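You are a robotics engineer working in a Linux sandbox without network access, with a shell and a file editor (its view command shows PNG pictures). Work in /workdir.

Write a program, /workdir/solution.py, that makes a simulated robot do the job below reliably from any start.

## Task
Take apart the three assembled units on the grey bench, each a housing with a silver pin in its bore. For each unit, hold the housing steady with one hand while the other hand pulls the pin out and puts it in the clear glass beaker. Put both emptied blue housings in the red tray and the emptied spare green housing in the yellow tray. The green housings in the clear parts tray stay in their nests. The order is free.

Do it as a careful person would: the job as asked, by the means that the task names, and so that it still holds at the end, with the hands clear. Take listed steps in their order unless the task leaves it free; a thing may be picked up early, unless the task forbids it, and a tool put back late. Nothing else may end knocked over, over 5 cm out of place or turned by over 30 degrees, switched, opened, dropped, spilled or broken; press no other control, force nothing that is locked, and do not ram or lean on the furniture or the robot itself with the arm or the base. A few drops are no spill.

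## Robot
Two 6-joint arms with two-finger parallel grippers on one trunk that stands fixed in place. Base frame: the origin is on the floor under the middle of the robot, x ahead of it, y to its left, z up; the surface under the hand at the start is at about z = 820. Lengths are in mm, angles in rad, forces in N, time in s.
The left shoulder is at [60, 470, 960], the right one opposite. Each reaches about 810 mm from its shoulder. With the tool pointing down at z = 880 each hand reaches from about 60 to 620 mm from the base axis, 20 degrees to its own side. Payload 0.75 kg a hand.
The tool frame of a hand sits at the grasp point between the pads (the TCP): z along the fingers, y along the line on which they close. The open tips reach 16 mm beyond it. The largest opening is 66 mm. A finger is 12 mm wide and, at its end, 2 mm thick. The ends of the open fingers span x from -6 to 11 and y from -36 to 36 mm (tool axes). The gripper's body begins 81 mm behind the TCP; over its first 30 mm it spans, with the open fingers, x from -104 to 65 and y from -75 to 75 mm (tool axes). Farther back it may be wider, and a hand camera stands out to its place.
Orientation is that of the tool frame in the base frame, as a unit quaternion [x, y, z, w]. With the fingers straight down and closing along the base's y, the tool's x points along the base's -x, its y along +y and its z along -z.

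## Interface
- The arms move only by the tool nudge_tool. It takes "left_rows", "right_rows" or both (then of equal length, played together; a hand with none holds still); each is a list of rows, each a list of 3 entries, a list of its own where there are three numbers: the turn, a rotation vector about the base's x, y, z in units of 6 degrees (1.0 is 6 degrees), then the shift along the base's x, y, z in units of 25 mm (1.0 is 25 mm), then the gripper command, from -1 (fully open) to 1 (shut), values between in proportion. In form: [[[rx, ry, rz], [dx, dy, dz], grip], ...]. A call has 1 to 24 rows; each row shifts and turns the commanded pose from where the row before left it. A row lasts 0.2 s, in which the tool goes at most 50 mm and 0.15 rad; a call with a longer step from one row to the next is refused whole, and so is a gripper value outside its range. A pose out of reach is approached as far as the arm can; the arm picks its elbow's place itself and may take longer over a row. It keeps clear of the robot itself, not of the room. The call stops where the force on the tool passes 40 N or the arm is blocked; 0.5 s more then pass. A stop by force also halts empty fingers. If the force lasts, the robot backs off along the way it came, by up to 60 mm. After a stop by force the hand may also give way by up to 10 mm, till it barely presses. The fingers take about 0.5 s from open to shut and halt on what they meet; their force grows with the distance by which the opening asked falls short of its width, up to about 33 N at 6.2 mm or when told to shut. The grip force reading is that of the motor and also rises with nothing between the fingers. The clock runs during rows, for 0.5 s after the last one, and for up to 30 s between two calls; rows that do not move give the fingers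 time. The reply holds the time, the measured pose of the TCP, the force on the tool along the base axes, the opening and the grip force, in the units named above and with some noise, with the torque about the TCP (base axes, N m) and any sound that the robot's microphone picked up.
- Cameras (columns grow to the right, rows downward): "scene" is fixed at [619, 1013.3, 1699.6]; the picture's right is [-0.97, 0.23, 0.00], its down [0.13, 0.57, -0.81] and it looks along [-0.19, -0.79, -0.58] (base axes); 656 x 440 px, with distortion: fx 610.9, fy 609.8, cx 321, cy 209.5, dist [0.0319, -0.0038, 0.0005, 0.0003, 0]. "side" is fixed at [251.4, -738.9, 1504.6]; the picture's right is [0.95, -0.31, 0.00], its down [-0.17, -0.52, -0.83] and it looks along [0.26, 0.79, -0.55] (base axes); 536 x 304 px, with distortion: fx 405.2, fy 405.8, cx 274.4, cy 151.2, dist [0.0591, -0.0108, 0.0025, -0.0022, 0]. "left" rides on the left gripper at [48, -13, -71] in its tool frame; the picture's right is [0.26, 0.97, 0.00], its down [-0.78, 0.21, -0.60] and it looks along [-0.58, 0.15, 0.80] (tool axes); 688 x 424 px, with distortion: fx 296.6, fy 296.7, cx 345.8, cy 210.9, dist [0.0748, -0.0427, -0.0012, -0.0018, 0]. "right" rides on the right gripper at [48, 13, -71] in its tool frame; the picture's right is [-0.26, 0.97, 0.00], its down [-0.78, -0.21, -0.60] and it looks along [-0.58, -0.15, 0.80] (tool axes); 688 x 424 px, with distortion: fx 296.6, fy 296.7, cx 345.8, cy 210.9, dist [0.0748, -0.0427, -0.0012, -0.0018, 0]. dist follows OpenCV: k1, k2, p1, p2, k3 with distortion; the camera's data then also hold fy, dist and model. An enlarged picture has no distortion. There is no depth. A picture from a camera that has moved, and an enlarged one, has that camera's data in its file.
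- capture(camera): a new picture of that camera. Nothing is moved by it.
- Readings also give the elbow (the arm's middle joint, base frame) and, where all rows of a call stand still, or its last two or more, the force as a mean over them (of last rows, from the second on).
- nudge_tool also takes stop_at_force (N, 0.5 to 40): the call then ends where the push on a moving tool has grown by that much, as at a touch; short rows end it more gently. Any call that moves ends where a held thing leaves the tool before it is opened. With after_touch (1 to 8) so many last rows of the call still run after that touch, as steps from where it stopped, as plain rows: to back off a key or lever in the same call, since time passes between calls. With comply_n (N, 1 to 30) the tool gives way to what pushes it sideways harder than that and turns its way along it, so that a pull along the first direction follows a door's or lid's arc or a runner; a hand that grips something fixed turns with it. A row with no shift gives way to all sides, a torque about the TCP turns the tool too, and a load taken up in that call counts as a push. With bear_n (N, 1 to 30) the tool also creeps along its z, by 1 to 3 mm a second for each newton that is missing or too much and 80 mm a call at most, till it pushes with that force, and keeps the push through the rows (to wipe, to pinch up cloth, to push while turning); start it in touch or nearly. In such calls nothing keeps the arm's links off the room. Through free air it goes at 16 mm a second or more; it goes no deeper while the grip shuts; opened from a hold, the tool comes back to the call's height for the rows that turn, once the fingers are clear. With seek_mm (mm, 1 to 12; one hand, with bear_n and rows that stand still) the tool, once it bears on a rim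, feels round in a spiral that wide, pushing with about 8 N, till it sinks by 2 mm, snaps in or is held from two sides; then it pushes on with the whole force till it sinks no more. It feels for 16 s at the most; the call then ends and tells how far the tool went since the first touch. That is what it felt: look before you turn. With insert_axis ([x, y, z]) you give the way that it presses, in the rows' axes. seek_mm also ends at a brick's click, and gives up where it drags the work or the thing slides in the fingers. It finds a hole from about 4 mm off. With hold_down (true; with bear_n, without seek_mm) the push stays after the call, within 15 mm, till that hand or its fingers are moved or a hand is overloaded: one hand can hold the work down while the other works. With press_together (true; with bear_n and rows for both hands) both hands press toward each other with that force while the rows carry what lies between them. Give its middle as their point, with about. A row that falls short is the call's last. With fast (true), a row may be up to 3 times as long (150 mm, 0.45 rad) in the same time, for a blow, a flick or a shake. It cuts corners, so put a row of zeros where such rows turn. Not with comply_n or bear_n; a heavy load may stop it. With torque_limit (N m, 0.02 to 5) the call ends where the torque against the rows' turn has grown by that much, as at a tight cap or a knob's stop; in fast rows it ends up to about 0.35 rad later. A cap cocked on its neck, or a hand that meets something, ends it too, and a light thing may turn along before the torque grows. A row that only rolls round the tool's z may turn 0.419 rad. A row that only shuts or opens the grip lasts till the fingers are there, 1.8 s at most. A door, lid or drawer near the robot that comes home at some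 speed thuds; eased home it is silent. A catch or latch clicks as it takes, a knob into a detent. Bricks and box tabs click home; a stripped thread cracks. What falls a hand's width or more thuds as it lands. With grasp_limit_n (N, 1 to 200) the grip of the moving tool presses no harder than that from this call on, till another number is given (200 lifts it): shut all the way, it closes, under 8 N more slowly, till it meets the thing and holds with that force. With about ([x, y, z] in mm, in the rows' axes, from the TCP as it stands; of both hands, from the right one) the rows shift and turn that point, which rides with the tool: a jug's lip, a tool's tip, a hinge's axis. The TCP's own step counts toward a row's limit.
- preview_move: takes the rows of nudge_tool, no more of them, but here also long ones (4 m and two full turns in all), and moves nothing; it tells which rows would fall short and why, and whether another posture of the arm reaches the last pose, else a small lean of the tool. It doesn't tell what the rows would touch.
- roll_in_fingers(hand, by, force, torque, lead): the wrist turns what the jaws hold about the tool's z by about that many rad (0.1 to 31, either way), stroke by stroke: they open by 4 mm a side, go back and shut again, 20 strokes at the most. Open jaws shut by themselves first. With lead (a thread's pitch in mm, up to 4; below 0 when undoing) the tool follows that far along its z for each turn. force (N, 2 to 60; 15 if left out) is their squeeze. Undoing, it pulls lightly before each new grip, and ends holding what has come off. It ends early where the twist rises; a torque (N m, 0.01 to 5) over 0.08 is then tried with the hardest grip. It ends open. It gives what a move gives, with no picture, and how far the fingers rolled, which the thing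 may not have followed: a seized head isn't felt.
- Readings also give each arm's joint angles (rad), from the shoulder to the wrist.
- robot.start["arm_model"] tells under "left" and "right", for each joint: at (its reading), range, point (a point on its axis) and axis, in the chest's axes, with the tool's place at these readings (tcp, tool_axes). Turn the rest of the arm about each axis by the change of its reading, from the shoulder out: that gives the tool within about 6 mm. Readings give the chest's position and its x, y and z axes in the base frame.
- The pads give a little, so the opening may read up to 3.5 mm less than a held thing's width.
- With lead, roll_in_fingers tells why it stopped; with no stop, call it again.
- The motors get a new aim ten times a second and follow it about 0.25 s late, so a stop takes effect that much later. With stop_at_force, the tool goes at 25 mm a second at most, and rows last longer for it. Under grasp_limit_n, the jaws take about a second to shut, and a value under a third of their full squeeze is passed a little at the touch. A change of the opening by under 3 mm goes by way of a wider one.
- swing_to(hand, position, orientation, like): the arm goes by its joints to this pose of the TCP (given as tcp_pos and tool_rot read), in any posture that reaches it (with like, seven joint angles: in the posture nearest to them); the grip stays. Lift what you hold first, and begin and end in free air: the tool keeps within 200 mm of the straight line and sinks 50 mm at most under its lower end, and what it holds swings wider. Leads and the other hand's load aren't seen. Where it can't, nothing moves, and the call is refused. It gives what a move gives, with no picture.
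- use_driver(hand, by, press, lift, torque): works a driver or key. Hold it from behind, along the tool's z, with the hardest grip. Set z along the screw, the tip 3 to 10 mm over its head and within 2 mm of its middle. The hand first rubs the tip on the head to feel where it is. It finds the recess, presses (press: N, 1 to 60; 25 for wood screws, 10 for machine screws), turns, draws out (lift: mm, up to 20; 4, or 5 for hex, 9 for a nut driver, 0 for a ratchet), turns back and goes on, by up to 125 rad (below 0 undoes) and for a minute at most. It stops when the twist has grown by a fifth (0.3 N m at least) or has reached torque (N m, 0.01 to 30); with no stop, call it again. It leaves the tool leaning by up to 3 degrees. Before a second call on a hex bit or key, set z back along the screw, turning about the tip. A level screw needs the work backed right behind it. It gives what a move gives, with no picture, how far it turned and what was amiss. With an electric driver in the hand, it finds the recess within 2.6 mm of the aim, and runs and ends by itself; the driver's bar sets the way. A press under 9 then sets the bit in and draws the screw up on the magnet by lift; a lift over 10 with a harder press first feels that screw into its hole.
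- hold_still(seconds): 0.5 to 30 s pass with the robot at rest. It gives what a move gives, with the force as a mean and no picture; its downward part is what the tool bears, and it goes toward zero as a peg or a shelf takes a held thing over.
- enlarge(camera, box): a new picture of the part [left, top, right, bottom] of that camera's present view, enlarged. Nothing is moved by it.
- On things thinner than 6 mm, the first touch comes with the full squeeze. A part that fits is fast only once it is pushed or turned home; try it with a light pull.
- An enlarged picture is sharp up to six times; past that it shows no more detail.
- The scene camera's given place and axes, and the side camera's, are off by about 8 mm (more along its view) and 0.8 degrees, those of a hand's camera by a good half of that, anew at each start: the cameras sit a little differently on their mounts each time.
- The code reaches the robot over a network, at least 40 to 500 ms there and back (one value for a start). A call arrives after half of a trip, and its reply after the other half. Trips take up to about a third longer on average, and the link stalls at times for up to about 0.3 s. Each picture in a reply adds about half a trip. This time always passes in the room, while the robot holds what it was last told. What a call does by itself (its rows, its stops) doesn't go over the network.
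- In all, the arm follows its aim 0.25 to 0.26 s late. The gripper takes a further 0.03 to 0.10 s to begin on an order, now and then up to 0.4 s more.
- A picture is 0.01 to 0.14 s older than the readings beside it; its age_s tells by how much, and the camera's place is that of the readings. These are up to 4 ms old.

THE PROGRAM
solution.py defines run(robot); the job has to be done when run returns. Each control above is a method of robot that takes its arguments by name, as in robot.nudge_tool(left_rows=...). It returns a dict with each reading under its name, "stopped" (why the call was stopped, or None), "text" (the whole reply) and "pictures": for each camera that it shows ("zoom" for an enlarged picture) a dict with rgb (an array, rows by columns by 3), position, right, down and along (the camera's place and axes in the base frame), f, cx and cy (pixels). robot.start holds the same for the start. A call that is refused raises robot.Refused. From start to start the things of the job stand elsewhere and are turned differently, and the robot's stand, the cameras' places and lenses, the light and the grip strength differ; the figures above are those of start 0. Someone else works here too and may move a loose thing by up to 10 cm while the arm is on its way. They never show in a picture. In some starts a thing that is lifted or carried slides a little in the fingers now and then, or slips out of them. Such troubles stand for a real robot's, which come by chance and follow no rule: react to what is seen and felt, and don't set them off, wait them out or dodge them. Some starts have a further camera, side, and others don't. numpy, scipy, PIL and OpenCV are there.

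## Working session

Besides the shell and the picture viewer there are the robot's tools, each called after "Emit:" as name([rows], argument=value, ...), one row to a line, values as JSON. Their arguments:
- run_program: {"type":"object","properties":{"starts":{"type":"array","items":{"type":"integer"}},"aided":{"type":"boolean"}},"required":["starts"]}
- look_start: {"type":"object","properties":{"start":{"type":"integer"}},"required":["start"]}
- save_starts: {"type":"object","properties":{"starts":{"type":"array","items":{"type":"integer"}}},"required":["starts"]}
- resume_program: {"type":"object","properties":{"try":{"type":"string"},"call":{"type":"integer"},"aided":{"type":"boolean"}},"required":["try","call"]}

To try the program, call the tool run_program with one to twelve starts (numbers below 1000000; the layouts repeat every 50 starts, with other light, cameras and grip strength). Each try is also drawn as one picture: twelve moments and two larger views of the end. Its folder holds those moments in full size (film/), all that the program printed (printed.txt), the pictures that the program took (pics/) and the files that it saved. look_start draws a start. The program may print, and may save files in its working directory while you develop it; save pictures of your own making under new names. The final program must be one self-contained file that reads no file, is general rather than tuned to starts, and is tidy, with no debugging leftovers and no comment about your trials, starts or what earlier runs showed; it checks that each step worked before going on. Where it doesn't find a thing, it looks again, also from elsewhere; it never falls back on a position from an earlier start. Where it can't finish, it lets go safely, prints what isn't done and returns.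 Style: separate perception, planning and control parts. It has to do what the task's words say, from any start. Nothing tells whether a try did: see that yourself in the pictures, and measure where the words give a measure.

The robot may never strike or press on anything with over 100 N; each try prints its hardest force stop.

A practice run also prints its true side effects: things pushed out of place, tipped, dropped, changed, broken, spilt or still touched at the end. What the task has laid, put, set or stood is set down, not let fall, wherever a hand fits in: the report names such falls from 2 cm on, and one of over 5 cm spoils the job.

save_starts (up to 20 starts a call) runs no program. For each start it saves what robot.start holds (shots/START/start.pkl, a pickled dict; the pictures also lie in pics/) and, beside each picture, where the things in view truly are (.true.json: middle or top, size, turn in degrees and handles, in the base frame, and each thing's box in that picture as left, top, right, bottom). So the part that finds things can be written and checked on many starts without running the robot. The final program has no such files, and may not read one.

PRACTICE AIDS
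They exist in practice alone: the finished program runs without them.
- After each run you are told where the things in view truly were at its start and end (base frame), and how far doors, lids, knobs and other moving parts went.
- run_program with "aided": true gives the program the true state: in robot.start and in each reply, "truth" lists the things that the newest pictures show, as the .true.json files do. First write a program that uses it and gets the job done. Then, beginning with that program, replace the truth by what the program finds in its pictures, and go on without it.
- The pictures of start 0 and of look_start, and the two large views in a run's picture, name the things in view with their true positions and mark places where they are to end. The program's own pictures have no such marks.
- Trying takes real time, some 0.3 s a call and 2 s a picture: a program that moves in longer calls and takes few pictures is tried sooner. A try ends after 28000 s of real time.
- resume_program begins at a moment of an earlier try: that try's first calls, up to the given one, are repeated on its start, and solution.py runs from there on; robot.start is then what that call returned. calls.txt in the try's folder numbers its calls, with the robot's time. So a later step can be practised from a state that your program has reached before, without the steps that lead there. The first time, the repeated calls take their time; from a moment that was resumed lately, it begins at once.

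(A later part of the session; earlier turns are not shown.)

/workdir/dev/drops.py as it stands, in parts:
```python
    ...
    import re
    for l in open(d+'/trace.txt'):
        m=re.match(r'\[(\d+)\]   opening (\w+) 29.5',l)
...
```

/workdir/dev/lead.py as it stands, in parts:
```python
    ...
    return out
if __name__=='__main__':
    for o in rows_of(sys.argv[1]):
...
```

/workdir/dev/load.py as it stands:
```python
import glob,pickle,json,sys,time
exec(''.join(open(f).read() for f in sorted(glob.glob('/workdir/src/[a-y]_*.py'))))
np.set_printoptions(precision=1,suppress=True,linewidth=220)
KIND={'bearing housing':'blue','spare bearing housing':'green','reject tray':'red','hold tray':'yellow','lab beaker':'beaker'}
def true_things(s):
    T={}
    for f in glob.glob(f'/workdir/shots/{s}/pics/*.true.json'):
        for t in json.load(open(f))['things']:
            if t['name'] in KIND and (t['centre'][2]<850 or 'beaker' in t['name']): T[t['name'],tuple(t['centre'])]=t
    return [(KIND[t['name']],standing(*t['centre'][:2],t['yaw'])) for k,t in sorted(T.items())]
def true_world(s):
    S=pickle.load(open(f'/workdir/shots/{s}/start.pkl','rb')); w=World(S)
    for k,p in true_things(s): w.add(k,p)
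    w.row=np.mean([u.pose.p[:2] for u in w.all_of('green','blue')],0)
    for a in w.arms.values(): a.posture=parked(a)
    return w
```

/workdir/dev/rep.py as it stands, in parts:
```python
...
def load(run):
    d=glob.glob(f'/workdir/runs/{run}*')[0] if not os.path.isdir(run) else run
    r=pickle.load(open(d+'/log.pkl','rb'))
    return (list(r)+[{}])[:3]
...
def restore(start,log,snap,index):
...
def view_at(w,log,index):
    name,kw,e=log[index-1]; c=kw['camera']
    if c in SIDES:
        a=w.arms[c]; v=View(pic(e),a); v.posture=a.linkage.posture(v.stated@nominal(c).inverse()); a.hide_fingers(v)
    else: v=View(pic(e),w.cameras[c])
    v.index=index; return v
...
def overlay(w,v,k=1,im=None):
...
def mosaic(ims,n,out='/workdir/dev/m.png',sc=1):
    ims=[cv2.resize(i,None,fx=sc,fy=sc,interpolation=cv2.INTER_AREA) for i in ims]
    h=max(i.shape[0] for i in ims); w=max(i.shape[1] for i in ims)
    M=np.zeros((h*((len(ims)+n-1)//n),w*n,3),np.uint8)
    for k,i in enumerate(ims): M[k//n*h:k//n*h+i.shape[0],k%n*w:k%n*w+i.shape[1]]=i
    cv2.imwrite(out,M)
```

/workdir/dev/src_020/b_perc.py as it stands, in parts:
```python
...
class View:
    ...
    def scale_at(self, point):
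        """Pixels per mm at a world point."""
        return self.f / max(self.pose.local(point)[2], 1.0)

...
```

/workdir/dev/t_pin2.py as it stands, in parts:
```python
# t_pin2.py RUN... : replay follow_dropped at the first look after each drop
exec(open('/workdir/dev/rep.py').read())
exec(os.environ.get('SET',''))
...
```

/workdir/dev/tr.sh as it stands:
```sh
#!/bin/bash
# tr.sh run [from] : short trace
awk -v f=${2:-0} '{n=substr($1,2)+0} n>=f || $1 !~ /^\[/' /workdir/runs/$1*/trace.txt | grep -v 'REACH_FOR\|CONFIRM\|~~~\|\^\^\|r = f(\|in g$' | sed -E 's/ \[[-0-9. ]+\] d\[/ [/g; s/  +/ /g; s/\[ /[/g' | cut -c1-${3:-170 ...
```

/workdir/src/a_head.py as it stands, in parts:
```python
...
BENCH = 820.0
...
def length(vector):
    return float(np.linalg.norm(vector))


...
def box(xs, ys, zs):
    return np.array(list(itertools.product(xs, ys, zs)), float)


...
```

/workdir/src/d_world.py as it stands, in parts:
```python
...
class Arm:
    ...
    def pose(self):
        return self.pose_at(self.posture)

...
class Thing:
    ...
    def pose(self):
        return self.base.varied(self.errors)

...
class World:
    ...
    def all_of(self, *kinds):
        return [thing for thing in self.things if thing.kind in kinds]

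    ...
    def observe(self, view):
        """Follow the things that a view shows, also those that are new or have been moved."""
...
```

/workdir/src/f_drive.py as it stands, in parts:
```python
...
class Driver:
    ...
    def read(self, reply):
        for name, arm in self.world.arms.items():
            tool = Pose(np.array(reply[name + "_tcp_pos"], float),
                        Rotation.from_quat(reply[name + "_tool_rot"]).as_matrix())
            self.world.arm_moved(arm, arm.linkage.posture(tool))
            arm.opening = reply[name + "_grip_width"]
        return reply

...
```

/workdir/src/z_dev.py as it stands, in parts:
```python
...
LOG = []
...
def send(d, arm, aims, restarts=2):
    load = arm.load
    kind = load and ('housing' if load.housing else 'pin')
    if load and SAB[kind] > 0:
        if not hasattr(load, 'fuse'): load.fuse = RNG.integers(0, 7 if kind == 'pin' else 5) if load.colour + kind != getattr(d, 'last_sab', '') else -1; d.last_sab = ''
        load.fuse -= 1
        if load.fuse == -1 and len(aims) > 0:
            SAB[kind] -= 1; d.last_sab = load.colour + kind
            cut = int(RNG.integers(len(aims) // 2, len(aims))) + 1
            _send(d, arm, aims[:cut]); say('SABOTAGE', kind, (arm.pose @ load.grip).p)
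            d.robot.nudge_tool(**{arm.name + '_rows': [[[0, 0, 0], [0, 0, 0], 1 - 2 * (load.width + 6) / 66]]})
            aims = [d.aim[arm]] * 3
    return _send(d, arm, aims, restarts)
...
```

```bash
cd /workdir; for r in 50 54 58 59; do echo "== $r"; dev/tr.sh 022_start$r 0 200 | grep -E 'SABO|stray|SETBACK|FETCH|SEARCH|PUT_ASIDE|LOOK_BESIDE' | cut -c1-210 | head -40; done
```

```text
== 50
[36] SABOTAGE pin [361.7 -125.5 891. ]
[38] SETBACK the left hand lost its load
[48] SEARCH_FOR cpu 16
[52] stray [361.3 -125. 820. ] False 0.26 [361.3 -125. 848.5] [0. 0. 10.] 
[54] stray [310. -90. 820.] False 0.19 [361.3 -125. 848.5] [0. 0. 10.] 
[56] stray [470. -90. 820.] False 0.19 [361.3 -125. 848.5] [0. 0. 10.] 
[58] stray [310. -270. 820.] False 0.15 [361.3 -125. 848.5] [0. 0. 10.] 
[60] stray [470. -270. 820.] False 0.22 [361.3 -125. 848.5] [0. 0. 10.] 
[62] stray [310. 90. 820.] False 0.14 [361.3 -125. 848.5] [0. 0. 10.] 
[64] stray [470. 90. 820.] False 0.3 [361.3 -125. 848.5] [0. 0. 10.] 
[66] stray [630. -90. 820.] False 0.29 [361.3 -125. 848.5] [0. 0. 10.] 
[68] stray [630. -270. 820.] True 0.35 [582.4 -274. 835.8] [-9.6 2.8 0.7] [([357.0, -92.0, 832.0], 90, 180.0), ([360.0, -20.0, 848.0], 0, -90.0), ([360.0, 110.0, 844.0], 0, -90.0)]
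[72] FETCH cpu 41
[72] SETBACK a fallen pin cannot be reached
[76] SEARCH_FOR cpu 45
[78] stray [582.4 -274. 820. ] True 0.34 [582.7 -273.9 836.3] [-9.6 2.7 0.5] [([357.0, -92.0, 832.0], 90, 180.0), ([360.0, -20.0, 848.0], 0, -90.0), ([360.0, 110.0, 844.0], 0, -90.0)]
[82] FETCH cpu 49
[82] SETBACK a fallen pin cannot be reached
[86] SEARCH_FOR cpu 53
[88] stray [582.7 -273.9 820. ] True 0.34 [586. -273.7 836.7] [-9.8 1.9 0.3] [([357.0, -92.0, 832.0], 90, 180.0), ([360.0, -20.0, 848.0], 0, -90.0), ([360.0, 110.0, 844.0], 0, -90.0)]
[92] FETCH cpu 57
[92] SETBACK a fallen pin cannot be reached
[96] SEARCH_FOR cpu 62
[98] stray [586. -273.7 820. ] True 0.34 [583.7 -273.4 836.6] [-9.8 2.2 0.2] [([357.0, -92.0, 832.0], 90, 180.0), ([360.0, -20.0, 848.0], 0, -90.0), ([360.0, 110.0, 844.0], 0, -90.0)]
[102] FETCH cpu 65
[102] SETBACK a fallen pin cannot be reached
[119] SABOTAGE housing [647.8 -138.9 870.4]
[121] SETBACK the right hand lost its load
[146] SABOTAGE pin [364. 11.1 897.5]
[148] SETBACK the left hand lost its load
[158] SEARCH_FOR cpu 81
[162] stray [363.9 11.4 820. ] False 0.3 [363.9 11.4 848.5] [0. 0. 10.] 
[164] stray [310. 90. 820.] False 0.25 [363.9 11.4 848.5] [0. 0. 10.] 
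[166] stray [310. -90. 820.] True 0.35 [360. -94.6 831.2] [-0. -10. 0.] [([357.0, -91.0, 832.0], 90, 180.0), ([362.0, 49.0, 833.0], 90, 4.0), ([360.0, 110.0, 844.0], 0, -90.0)]
[170] FETCH cpu 90
[173] stray [360. -94.6 820. ] True 0.49 [360.2 -90.4 834.1] [-0.2 -10. 0.1] [([357.0, -91.0, 832.0], 90, 180.0), ([362.0, 49.0, 833.0], 90, 4.0), ([360.0, 110.0, 844.0], 0, -90.0)]
[180] SETBACK the left hand did not get to its place
[189] SEARCH_FOR cpu 98
[191] stray [360.2 -90.4 820. ] True 0.38 [359.4 -94.3 830.2] [0.1 -10. 0.1] [([357.0, -91.0, 832.0], 90, 180.0), ([362.0, 49.0, 833.0], 90, 4.0), ([361.0, 112.0, 844.0], 0, -90.0)]
[195] FETCH cpu 102
== 54
[36] SABOTAGE pin [537.2 36.7 981.5]
[38] SETBACK the left hand lost its load
[48] SEARCH_FOR cpu 17
[50] stray [537.4 37.2 820. ] False 0.3 [537.4 37.2 848.5] [0. 0. 10.] 
[52] stray [470. 90. 820.] True 0.49 [561.9 157.3 835. ] [10. 0.9 0.1] [([557.0, 153.0, 836.0], 90, -86.0), ([410.0, -20.0, 848.0], 0, -90.0), ([410.0, 110.0, 844.0], 0, -90.0)]
[56] FETCH cpu 23
[56] SETBACK a fallen pin cannot be reached
[60] SEARCH_FOR cpu 27
[62] stray [561.9 157.3 820. ] True 0.48 [562.4 157.6 834.5] [10. 0.9 0.3] [([557.0, 153.0, 836.0], 90, -86.0), ([410.0, -20.0, 848.0], 0, -90.0), ([410.0, 110.0, 844.0], 0, -90.0)]
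[66] FETCH cpu 31
[66] SETBACK a fallen pin cannot be reached
[70] SEARCH_FOR cpu 35
[72] stray [562.4 157.6 820. ] True 0.49 [561.8 157.6 834.7] [10. 0.8 0.1] [([557.0, 153.0, 836.0], 90, -86.0), ([410.0, -20.0, 848.0], 0, -90.0), ([410.0, 110.0, 844.0], 0, -90.0)]
[76] FETCH cpu 39
[76] SETBACK a fallen pin cannot be reached
[80] SEARCH_FOR cpu 43
[82] stray [561.8 157.6 820. ] True 0.5 [562.4 157. 834.5] [9.9 1. 0.3] [([557.0, 153.0, 836.0], 90, -86.0), ([410.0, -20.0, 848.0], 0, -90.0), ([410.0, 110.0, 844.0], 0, -90.0)]
[86] FETCH cpu 47
[86] SETBACK a fallen pin cannot be reached
[103] SABOTAGE housing [689.2 -254.8 864.5]
[105] SETBACK the right hand lost its load
[137] SABOTAGE pin [453.8 -31.8 931.3]
[139] SETBACK the left hand lost its load
[149] SEARCH_FOR cpu 62
[151] stray [453.4 -32.3 820. ] True 0.42 [447.2 47.4 832.2] [-1.4 9.9 0. ] [([557.0, 153.0, 836.0], 90, -86.0), ([445.0, 46.0, 833.0], 90, 9.0), ([410.0, 110.0, 844.0], 0, -90.0)]
[155] FETCH cpu 65
[158] stray [447.2 47.4 820. ] True 0.43 [444.1 48.2 834.5] [-1.4 9.9 0.2] [([557.0, 153.0, 836.0], 90, -86.0), ([445.0, 46.0, 833.0], 90, 9.0), ([410.0, 110.0, 844.0], 0, -90.0)]
[172] SETBACK the left hand's camera does not show the beaker
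[181] SETBACK the left hand's camera does not show the beaker
[190] SETBACK the left hand's camera does not show the beaker
[199] SETBACK the left hand's camera does not show the beaker
[204] PUT_ASIDE left cpu 80
[204] SETBACK the left hand has no place for its load
[208] PUT_ASIDE left cpu 82
[208] SETBACK the left hand has no place for its load
[212] PUT_ASIDE left cpu 83
[212] SETBACK the left hand has no place for its load
[216] PUT_ASIDE left cpu 85
[216] SETBACK the left hand has no place for its load
[224] SETBACK the left hand's camera does not show the beaker
== 58
[37] SABOTAGE pin [361.3 -103.1 844. ]
[39] SETBACK the left hand lost its load
[51] SEARCH_FOR cpu 17
[114] SABOTAGE housing [362.3 -103. 858. ]
[116] SETBACK the right hand lost its load
[126] SETBACK the blue housing has been moved
[179] SABOTAGE pin [465.2 35. 937.8]
[181] SETBACK the left hand lost its load
[191] SEARCH_FOR cpu 54
[193] stray [465.3 35.2 820. ] False 0.26 [465.3 35.2 848.5] [0. 0. 10.] 
[195] stray [470. 90. 820.] False 0.25 [465.3 35.2 848.5] [0. 0. 10.] 
[197] stray [470. -90. 820.] False 0.09 [465.3 35.2 848.5] [0. 0. 10.] 
[199] stray [310. 90. 820.] False 0.27 [465.3 35.2 848.5] [0. 0. 10.] 
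[201] stray [630. 90. 820.] False 0.2 [465.3 35.2 848.5] [0. 0. 10.] 
[203] stray [310. -90. 820.] False 0.1 [465.3 35.2 848.5] [0. 0. 10.] 
[205] stray [630. -90. 820.] False 0.27 [465.3 35.2 848.5] [0. 0. 10.] 
[207] stray [470. 270. 820.] True 0.35 [561.1 367.4 852.6] [0.2 -2.4 9.7] [([516.0, 5.0, 852.0], 0, -60.0), ([407.0, 67.0, 833.0], 90, -118.0), ([360.0, 160.0, 844.0], 0, -90.0)]
[211] FETCH cpu 78
[211] SETBACK a fallen pin cannot be reached
[215] SEARCH_FOR cpu 84
[217] stray [561.1 367.4 820. ] True 0.36 [561.9 369.8 852.5] [-0.2 -3.2 9.5] [([516.0, 5.0, 852.0], 0, -60.0), ([407.0, 67.0, 833.0], 90, -118.0), ([360.0, 160.0, 844.0], 0, -90.0)]
[221] FETCH cpu 88
[221] SETBACK a fallen pin cannot be reached
[225] SEARCH_FOR cpu 94
[227] stray [561.9 369.8 820. ] True 0.37 [560.6 370.6 852.3] [0.2 -3.5 9.4] [([516.0, 5.0, 852.0], 0, -60.0), ([407.0, 67.0, 833.0], 90, -118.0), ([360.0, 160.0, 844.0], 0, -90.0)]
[231] FETCH cpu 99
[231] SETBACK a fallen pin cannot be reached
[235] SEARCH_FOR cpu 105
[237] stray [560.6 370.6 820. ] True 0.36 [560. 368.2 851.5] [0.4 -2.6 9.6] [([516.0, 5.0, 852.0], 0, -60.0), ([407.0, 67.0, 833.0], 90, -118.0), ([360.0, 160.0, 844.0], 0, -90.0)]
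[241] FETCH cpu 110
[241] SETBACK a fallen pin cannot be reached
[259] SABOTAGE housing [632.5 -92.2 876.5]
[261] SETBACK the right hand lost its load
[296] SABOTAGE pin [512.3 22.6 934.2]
[298] SETBACK the right hand lost its load
[335] SEARCH_FOR cpu 146
[337] stray [560. 368.2 820. ] True 0.35 [559.2 367.3 852.8] [0.6 -2.8 9.6] [([516.0, 6.0, 852.0], 0, -56.0), ([407.0, 67.0, 833.0], 90, -118.0), ([506.0, 35.0, 900.0], 23, -122.0)]
[341] FETCH cpu 155
[341] SETBACK a fallen pin cannot be reached
[345] SEARCH_FOR cpu 164
== 59
[39] SABOTAGE pin [543.5 33.8 911.2]
[41] SETBACK the left hand lost its load
[51] SEARCH_FOR cpu 15
[53] stray [543.9 33.2 820. ] True 0.45 [516.8 65.5 831.9] [6.8 -7.4 0. ] [([509.0, 62.0, 833.0], 90, -137.0), ([360.0, 30.0, 848.0], 0, -90.0), ([360.0, 160.0, 844.0], 0, -90.0)]
[57] FETCH cpu 18
[59] stray [516.8 65.5 820. ] True 0.62 [512.9 67.3 835.9] [6.9 -7.2 0.1] [([509.0, 62.0, 833.0], 90, -137.0), ([360.0, 30.0, 848.0], 0, -90.0), ([360.0, 160.0, 844.0], 0, -90.0)]
[114] SABOTAGE housing [515.1 -158.4 836.3]
[157] SABOTAGE pin [642.5 19.6 931.5]
[159] SETBACK the left hand lost its load
[177] SABOTAGE housing [369. 33.7 876.9]
[179] SETBACK the right hand lost its load
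[227] SABOTAGE pin [366.6 192.2 897.3]
[229] SETBACK the left hand lost its load
[240] SEARCH_FOR cpu 72
[244] stray [366.5 192.1 820. ] True 0.35 [357. 218.5 832.4] [0.4 10. 0.2] [([624.0, 21.0, 852.0], 0, 160.0), ([653.0, 9.0, 904.0], 25, -36.0), ([352.0, 215.0, 833.0], 90, 179.0)]
[248] FETCH cpu 79
[251] stray [357. 218.5 820. ] True 0.33 [362.7 218. 837.4] [-0.3 10. -0.6] [([624.0, 21.0, 852.0], 0, 160.0), ([653.0, 9.0, 904.0], 25, -36.0), ([352.0, 215.0, 833.0], 90, 179.0)]
[255] SETBACK the left hand lost its load
[261] SEARCH_FOR cpu 88
[265] stray [365.2 191.4 820. ] True 0.34 [377.9 217.1 831.9] [-0.4 10. 0.2] [([624.0, 21.0, 852.0], 0, 160.0), ([653.0, 9.0, 904.0], 25, -36.0), ([373.0, 214.0, 833.0], 90, 3.0)]
[269] FETCH cpu 95
[272] stray [377.9 217.1 820. ] False 0.31 [377.9 217.1 831.9] [-0.4 10. 0.2] 
[272] SETBACK the left hand's camera does not show the fallen pin as expected
[278] SEARCH_FOR cpu 103
[280] stray [377.9 217.1 820. ] True 0.36 [377.8 217. 831.6] [-0.5 10. 0.1] [([624.0, 21.0, 852.0], 0, 160.0), ([653.0, 9.0, 904.0], 25, -36.0), ([373.0, 214.0, 833.0], 90, 3.0)]
[284] FETCH cpu 111
[287] stray [377.8 217. 820. ] True 0.34 [373.1 217.2 837.7] [-0.2 10. -0.8] [([624.0, 21.0, 852.0], 0, 160.0), ([653.0, 9.0, 904.0], 25, -36.0), ([373.0, 214.0, 833.0], 90, 3.0)]
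[300] SETBACK the left hand's camera does not show the beaker
[309] SETBACK the left hand's camera does not show the beaker
[318] SETBACK the left hand's camera does not show the beaker
[327] SETBACK the left hand's camera does not show the beaker
[332] PUT_ASIDE left cpu 141
[332] SETBACK the left hand has no place for its load
[336] PUT_ASIDE left cpu 146
[336] SETBACK the left hand has no place for its load
[340] PUT_ASIDE left cpu 150
[340] SETBACK the left hand has no place for its load
[344] PUT_ASIDE left cpu 155
[344] SETBACK the left hand has no place for its load
[352] SETBACK the left hand's camera does not show the beaker
```

```bash
cd /workdir; cat > dev/t_stray.py <<'EOF'
"""dataset of close-up pairs with true bench pins"""
exec(open('/workdir/dev/rep.py').read())
VERBOSE=False
import re
def cases(run):
    start,log,snap=load(run)
    tr=open(glob.glob(f'/workdir/runs/{run}*')[0]+'/trace.txt').read().split('\n')
    out=[]
    for l in tr:
        m=re.match(r'\[(\d+)\]\s+stray \[([^\]]*)\]',l)
        if m: out.append((int(m.group(1)),np.array(m.group(2).split(),float)))
    n=len(log)
    if log[-1][0]=='enlarge' and log[-24][0]=='enlarge' and run.startswith('022'):
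        out+=[(n-22+2*k,m) for k,m in enumerate(box((310, 470, 630), (-270, -90, 90, 270), [BENCH]))]
    return start,log,snap,out
def setup(start,log,snap,i):
    k=max(j for j in snap if j<=i)
    w,_=restore(start,log,snap,k)
    LOG[:]=log[:i]
    hand=log[i-1][0]=='capture'
    views=[view_at(w,log,j) for j in ([i] if hand else [i-1,i])]
    if hand: w.observe(views[0])
    pins={}
    for j in range(i,max(0,i-14),-1):
        e=log[j-1][2]
        if log[j-1][0]=='nudge_tool' and pins: break
        for t in (e.get('truth') or []) if isinstance(e,dict) else []:
            if 'pin' in t['name'] and t['tilt']>60 and t['centre'][2]<845 and not any(length(np.subtract(t['centre'][:2],b.pose.p[:2]))<35 for b in w.all_of('beaker')):
                pins[tuple(np.round(np.array(t['centre'][:2])/8))]=t
    return w,views,list(pins.values())
if __name__=='__main__':
    ims=[]
    for a in sys.argv[1:]:
        run,idx=a.split(':'); start,log,snap,cs=cases(run)
        for i in map(int,idx.split(',')):
            w,views,pins=setup(start,log,snap,i)
            print(run,i,[(t['centre'],t['yaw']) for t in pins],[v.size for v in views],[round(v.scale_at(np.r_[500,0,820]),2) for v in views])
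            for v in views: ims.append(overlay(w,v))
    mosaic(ims,2,sc=1)
EOF
OMP_NUM_THREADS=1 python dev/t_stray.py 022_start50:52 022_start58:195 022_start59:244
```

```text
022_start50 52 [([357.0, -92.0, 832.0], 180.0)] [array([656, 444]), array([536, 306])] [np.float64(2.01), np.float64(1.13)]
022_start58 195 [([407.0, 67.0, 833.0], -118.0)] [array([656, 444]), array([536, 306])] [np.float64(1.68), np.float64(1.28)]
022_start59 244 [([352.0, 215.0, 833.0], 179.0)] [array([656, 444]), array([536, 306])] [np.float64(1.66), np.float64(1.35)]
```

View /workdir/dev/m.png

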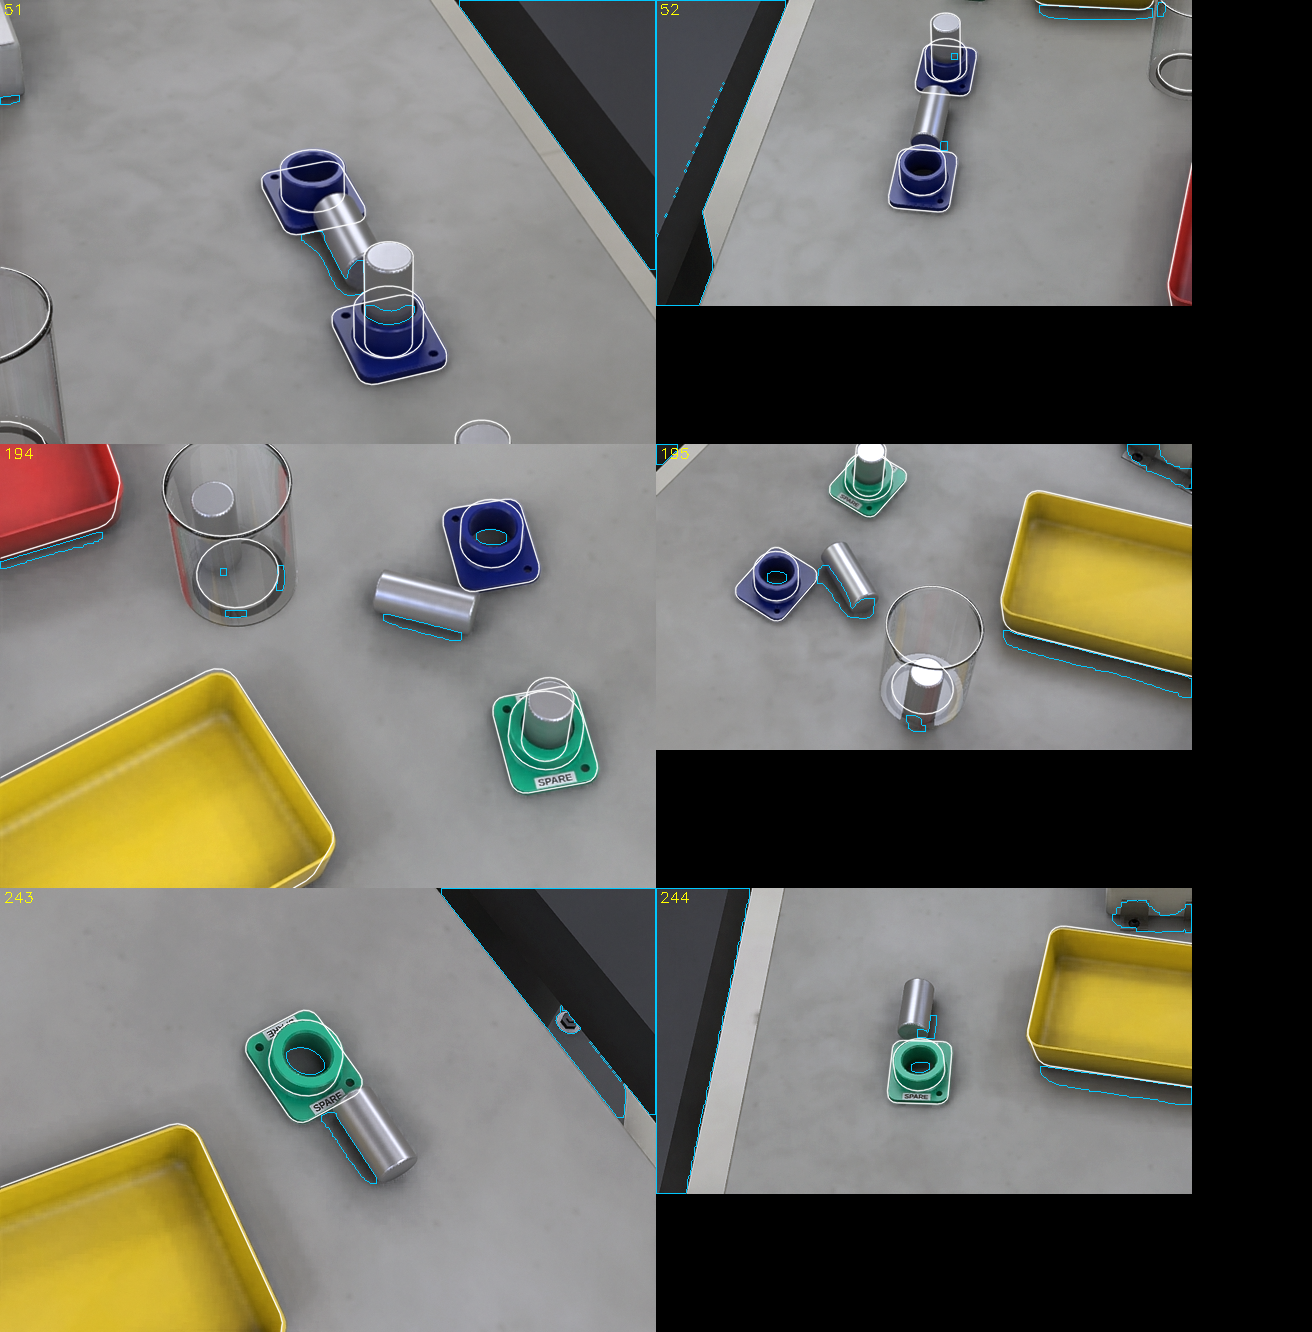

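```bash
cd /workdir; cat dev/t_slip.py; grep -l "lost its load\|left the tool" runs/01[789]*/trace.txt runs/02[01]*/trace.txt; for f in $(grep -l "lost its load\|left the tool" runs/01[789]*/trace.txt runs/02[01]*/trace.txt); do echo == $f; grep -B4 -A1 "left the tool" $f | cut -c1-200; done
```

```text
exec(open('/workdir/dev/rep.py').read())
VERBOSE=False
for d in sorted(sum([glob.glob(f'/workdir/runs/{r}*') for r in sys.argv[1:]],[])):
    try: start,log,snap=load(d)
    except Exception: continue
    W=World(start)
    for arm in SIDES:
        held=None
        for i,(name,kw,e) in enumerate(log,1):
            if name!='nudge_tool' or not isinstance(e,dict) or arm+'_rows' not in kw: continue
            w=e[arm+'_grip_width']; g=kw[arm+'_rows'][-1][2]; asked=33*(1-g); tool=Pose(np.array(e[arm+'_tcp_pos']),Rotation.from_quat(e[arm+'_tool_rot']).as_matrix())
            if e['stopped'] and 'left the' in e['stopped']: print(d[-11:],i,arm,'LEFT',w,e[arm+'_gripper_force'],e[arm+'_wrist_force'],tool.p-last.p,len(kw[arm+'_rows']),[(t['name'][:5],t['centre'],t['tilt']) for t in e.get('truth',[]) if length(np.array(t['centre'])-tool.p)<90])
            last=tool
            ks=[k for k in snap if k<=i]
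            if not ks: continue
            a=W.arms[arm]; a.errors=snap[max(snap)]['arms'][arm][0].copy(); a.errors[9:]=0; tool=a.pose_at(a.linkage.posture(tool))
            if asked<33 and w>asked+5 and w<43:
                T=[t for t in e.get('truth',[]) if ('pin' in t['name'] if w<30 else 'housing' in t['name']) and length(np.array(t['centre'])-tool.p)<50]
                if not T: continue
                t=min(T,key=lambda t:length(np.array(t['centre'])-tool.p)); c=np.array(t['centre'],float); off=off if held else c-tool.place(PADS)-[0,0,(c-tool.place(PADS))[2]]; rel=tool.local(c-off)
                if held and length(rel-held[0])>5.5: print(d[-11:],i,arm,t['name'],'moved',rel-held[0],'tilt',held[1],t['tilt'],'w',held[2],w,'z',t['centre'][2]-820)
                held=(rel,t['tilt'],w)
            else: held=None
runs/017_start5/trace.txt
runs/020_start67/trace.txt
runs/021_start25/trace.txt
runs/021_start26/trace.txt
== runs/017_start5/trace.txt
[178]   go left x1 0.9 [-0.5 -0.6 -0.3]
[179]   see left #179 red [ 622.9 -241.7  820.9] d[ 0.9 -2.7] y0 | blue? [ 641.2 -283.6  823.8] d[ 0.2 -2.6] y-0 | blue [ 405.4 -199.4  820.5] d[-3.6  0.6] y0
[180]   go left x1 0.6 [-0.2  0.1  0.5]
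[181]   opening left 0 -> 23.8
[182] STOP stopped in row 8 (left hand): the held thing left the tool; the commanded pose is now the measured one
[182] SETBACK the left arm was stopped in row 8 (left hand): the held thing left the tool; the commanded pose is now the measured one
[183]   opening left 46.0 -> 46.3
== runs/020_start67/trace.txt
[201]   go left x2 2.8 [-0.2 -1.3  2.5]
[202]   see left #202 red [ 596.9 -165.   821.4] d[-3.1 -3. ] y0 | blue [ 549.  -169.9  825.1] d[-4.  -1.9] y-0 | blue? [353.7  30.1 819.1] d[-6.3 -0.9] y-1
[203]   go left x1 1.2 [-0.3  0.5 -1.1]
[204]   opening left 16.5 -> 23.9
[205] STOP stopped in row 8 (left hand): the held thing left the tool; the commanded pose is now the measured one
[205] SETBACK the left arm was stopped in row 8 (left hand): the held thing left the tool; the commanded pose is now the measured one
[206]   opening left 46.0 -> 46.1
--
[229]   go left x2 1.9 [ 0.1 -0.9  1.7]
[230]   see left #230 red [ 597.2 -165.   821.5] d[-2.8 -3. ] y0 | blue [ 549.1 -170.   825.2] d[-3.9 -2. ] y-0 | blue [355.8  31.6 819.7] d[-4.2  0.6] y1
[232]   go left x2 1.0 [-0.6  0.   0.8]
[233]   opening left 16.5 -> 23.7
[234] STOP stopped in row 8 (left hand): the held thing left the tool; the commanded pose is now the measured one
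[234] SETBACK the left arm was stopped in row 8 (left hand): the held thing left the tool; the commanded pose is now the measured one
[235]   opening left 46.0 -> 45.9
== runs/021_start25/trace.txt
[30]   go right x1 1.7 [1.  1.1 0.7]
[31]   see right #31 yellow [580.1  92.2 820.7] d[-0.9  0.2] y0 | blue [407.2 -73.8 819.3] d[-3.8  0.2] y1 | green [406.7  60.8 819.7] d[-3.3  0.8] y0
[32]   go right x1 0.6 [-0.5  0.2  0.4]
[33]   opening right 16.5 -> 24.0
[34] STOP stopped in row 9 (right hand): the held thing left the tool; the commanded pose is now the measured one
[34] SETBACK the right hand lost its load
== runs/021_start26/trace.txt
[199]   see right #199 yellow [594.2 153.6 820.8] d[-2.8 -3.4] y-0 | green [406.1 104.5 820.8] d[-4.9 -4.5] y0
[202]   go right x3 0.9 [0.5 0.1 0.8]
[203]   opening right 16.5 -> 23.8
[205] DROP right  right cpu 67
[206] STOP stopped in row 17 (right hand): the held thing left the tool; the commanded pose is now the measured one
[206] SETBACK the right hand lost its load
```

```bash
cd /workdir; cat dev/t_pin2.py | head -60; cat dev/ed.py; cat dev/t_fetch.py
```

```text
# t_pin2.py RUN... : replay follow_dropped at the first look after each drop
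exec(open('/workdir/dev/rep.py').read())
exec(os.environ.get('SET',''))
for d in sorted(sum([glob.glob(f'/workdir/runs/{r}*') for r in sys.argv[1:]],[])):
    start,log,snap=load(d); START[0]=start
    for i,(name,kw,e) in enumerate(log,1):
        if name!='enlarge' or log[i-2][0]!='capture' or i-1 not in snap or kw['camera']!='scene': continue
        S=snap[i-1]
        if not S['pins'][0] or (all(p[2] for p in S['pins'][0]) and not os.environ.get('ALL')): continue
        VERBOSE=False
        w,v=restore(start,log,snap,i-1); w.observe(v); b=w.the('beaker')
        rims=[w.follow_beaker(view_at(w,log,k),b) for k in (i,i+1)[:int(os.environ.get('NV',2))] if log[k-1][0]=='enlarge']
        LOG[:]=log[:i+1]; VERBOSE=True; EV.clear(); print(d[-11:],end=' ')
        w.follow_dropped(list(filter(None,rims)))
def edit(p, *pairs):
    p='/workdir/'+p; s=open(p).read()
    for a,b in pairs:
        assert s.count(a)==1,(p,a,s.count(a))
        s=s.replace(a,b)
    open(p,'w').write(s)
def between(p, start, end, new):
    p='/workdir/'+p; s=open(p).read()
    assert s.count(start)==1,(p,start,s.count(start))
    i=s.index(start); j=s.index(end,i+1) if end else len(s)
    open(p,'w').write(s[:i]+new+s[j:])
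exec(open('/workdir/dev/load.py').read())
rng=np.random.default_rng(int(sys.argv[2])); ok=n=0
for s in eval(sys.argv[1]):
    w=true_world(s)
    for k in range(8):
        while True:
            pin=Pin('blue',np.r_[rng.uniform(320,650),rng.uniform(-220,220),BENCH+12.5,along(rng.uniform(0,180))])
            pts=pin.pose().place(PIN_SKIN['blue'])
            gaps=[thing_gap(t,t.footing.local(pts)) for t in w.things]
            if min(gaps)>0 and length((pin.lie[:3]-w.the('beaker').pose.p)[:2])>40: break
        t0=time.time(); r=plan_fetch(w,pin); n+=1; ok+=bool(r)
        if not r: print(s,pin.lie[:2],round(pin.footing.yaw),'gap',round(min(gaps)),w.things[np.argmin(gaps)],'in tray' if any(t.holds(pin.lie[:3]) for t in w.all_of('red','yellow')) else '',f'{time.time()-t0:.0f}s',flush=True)
print(ok,'of',n)
```

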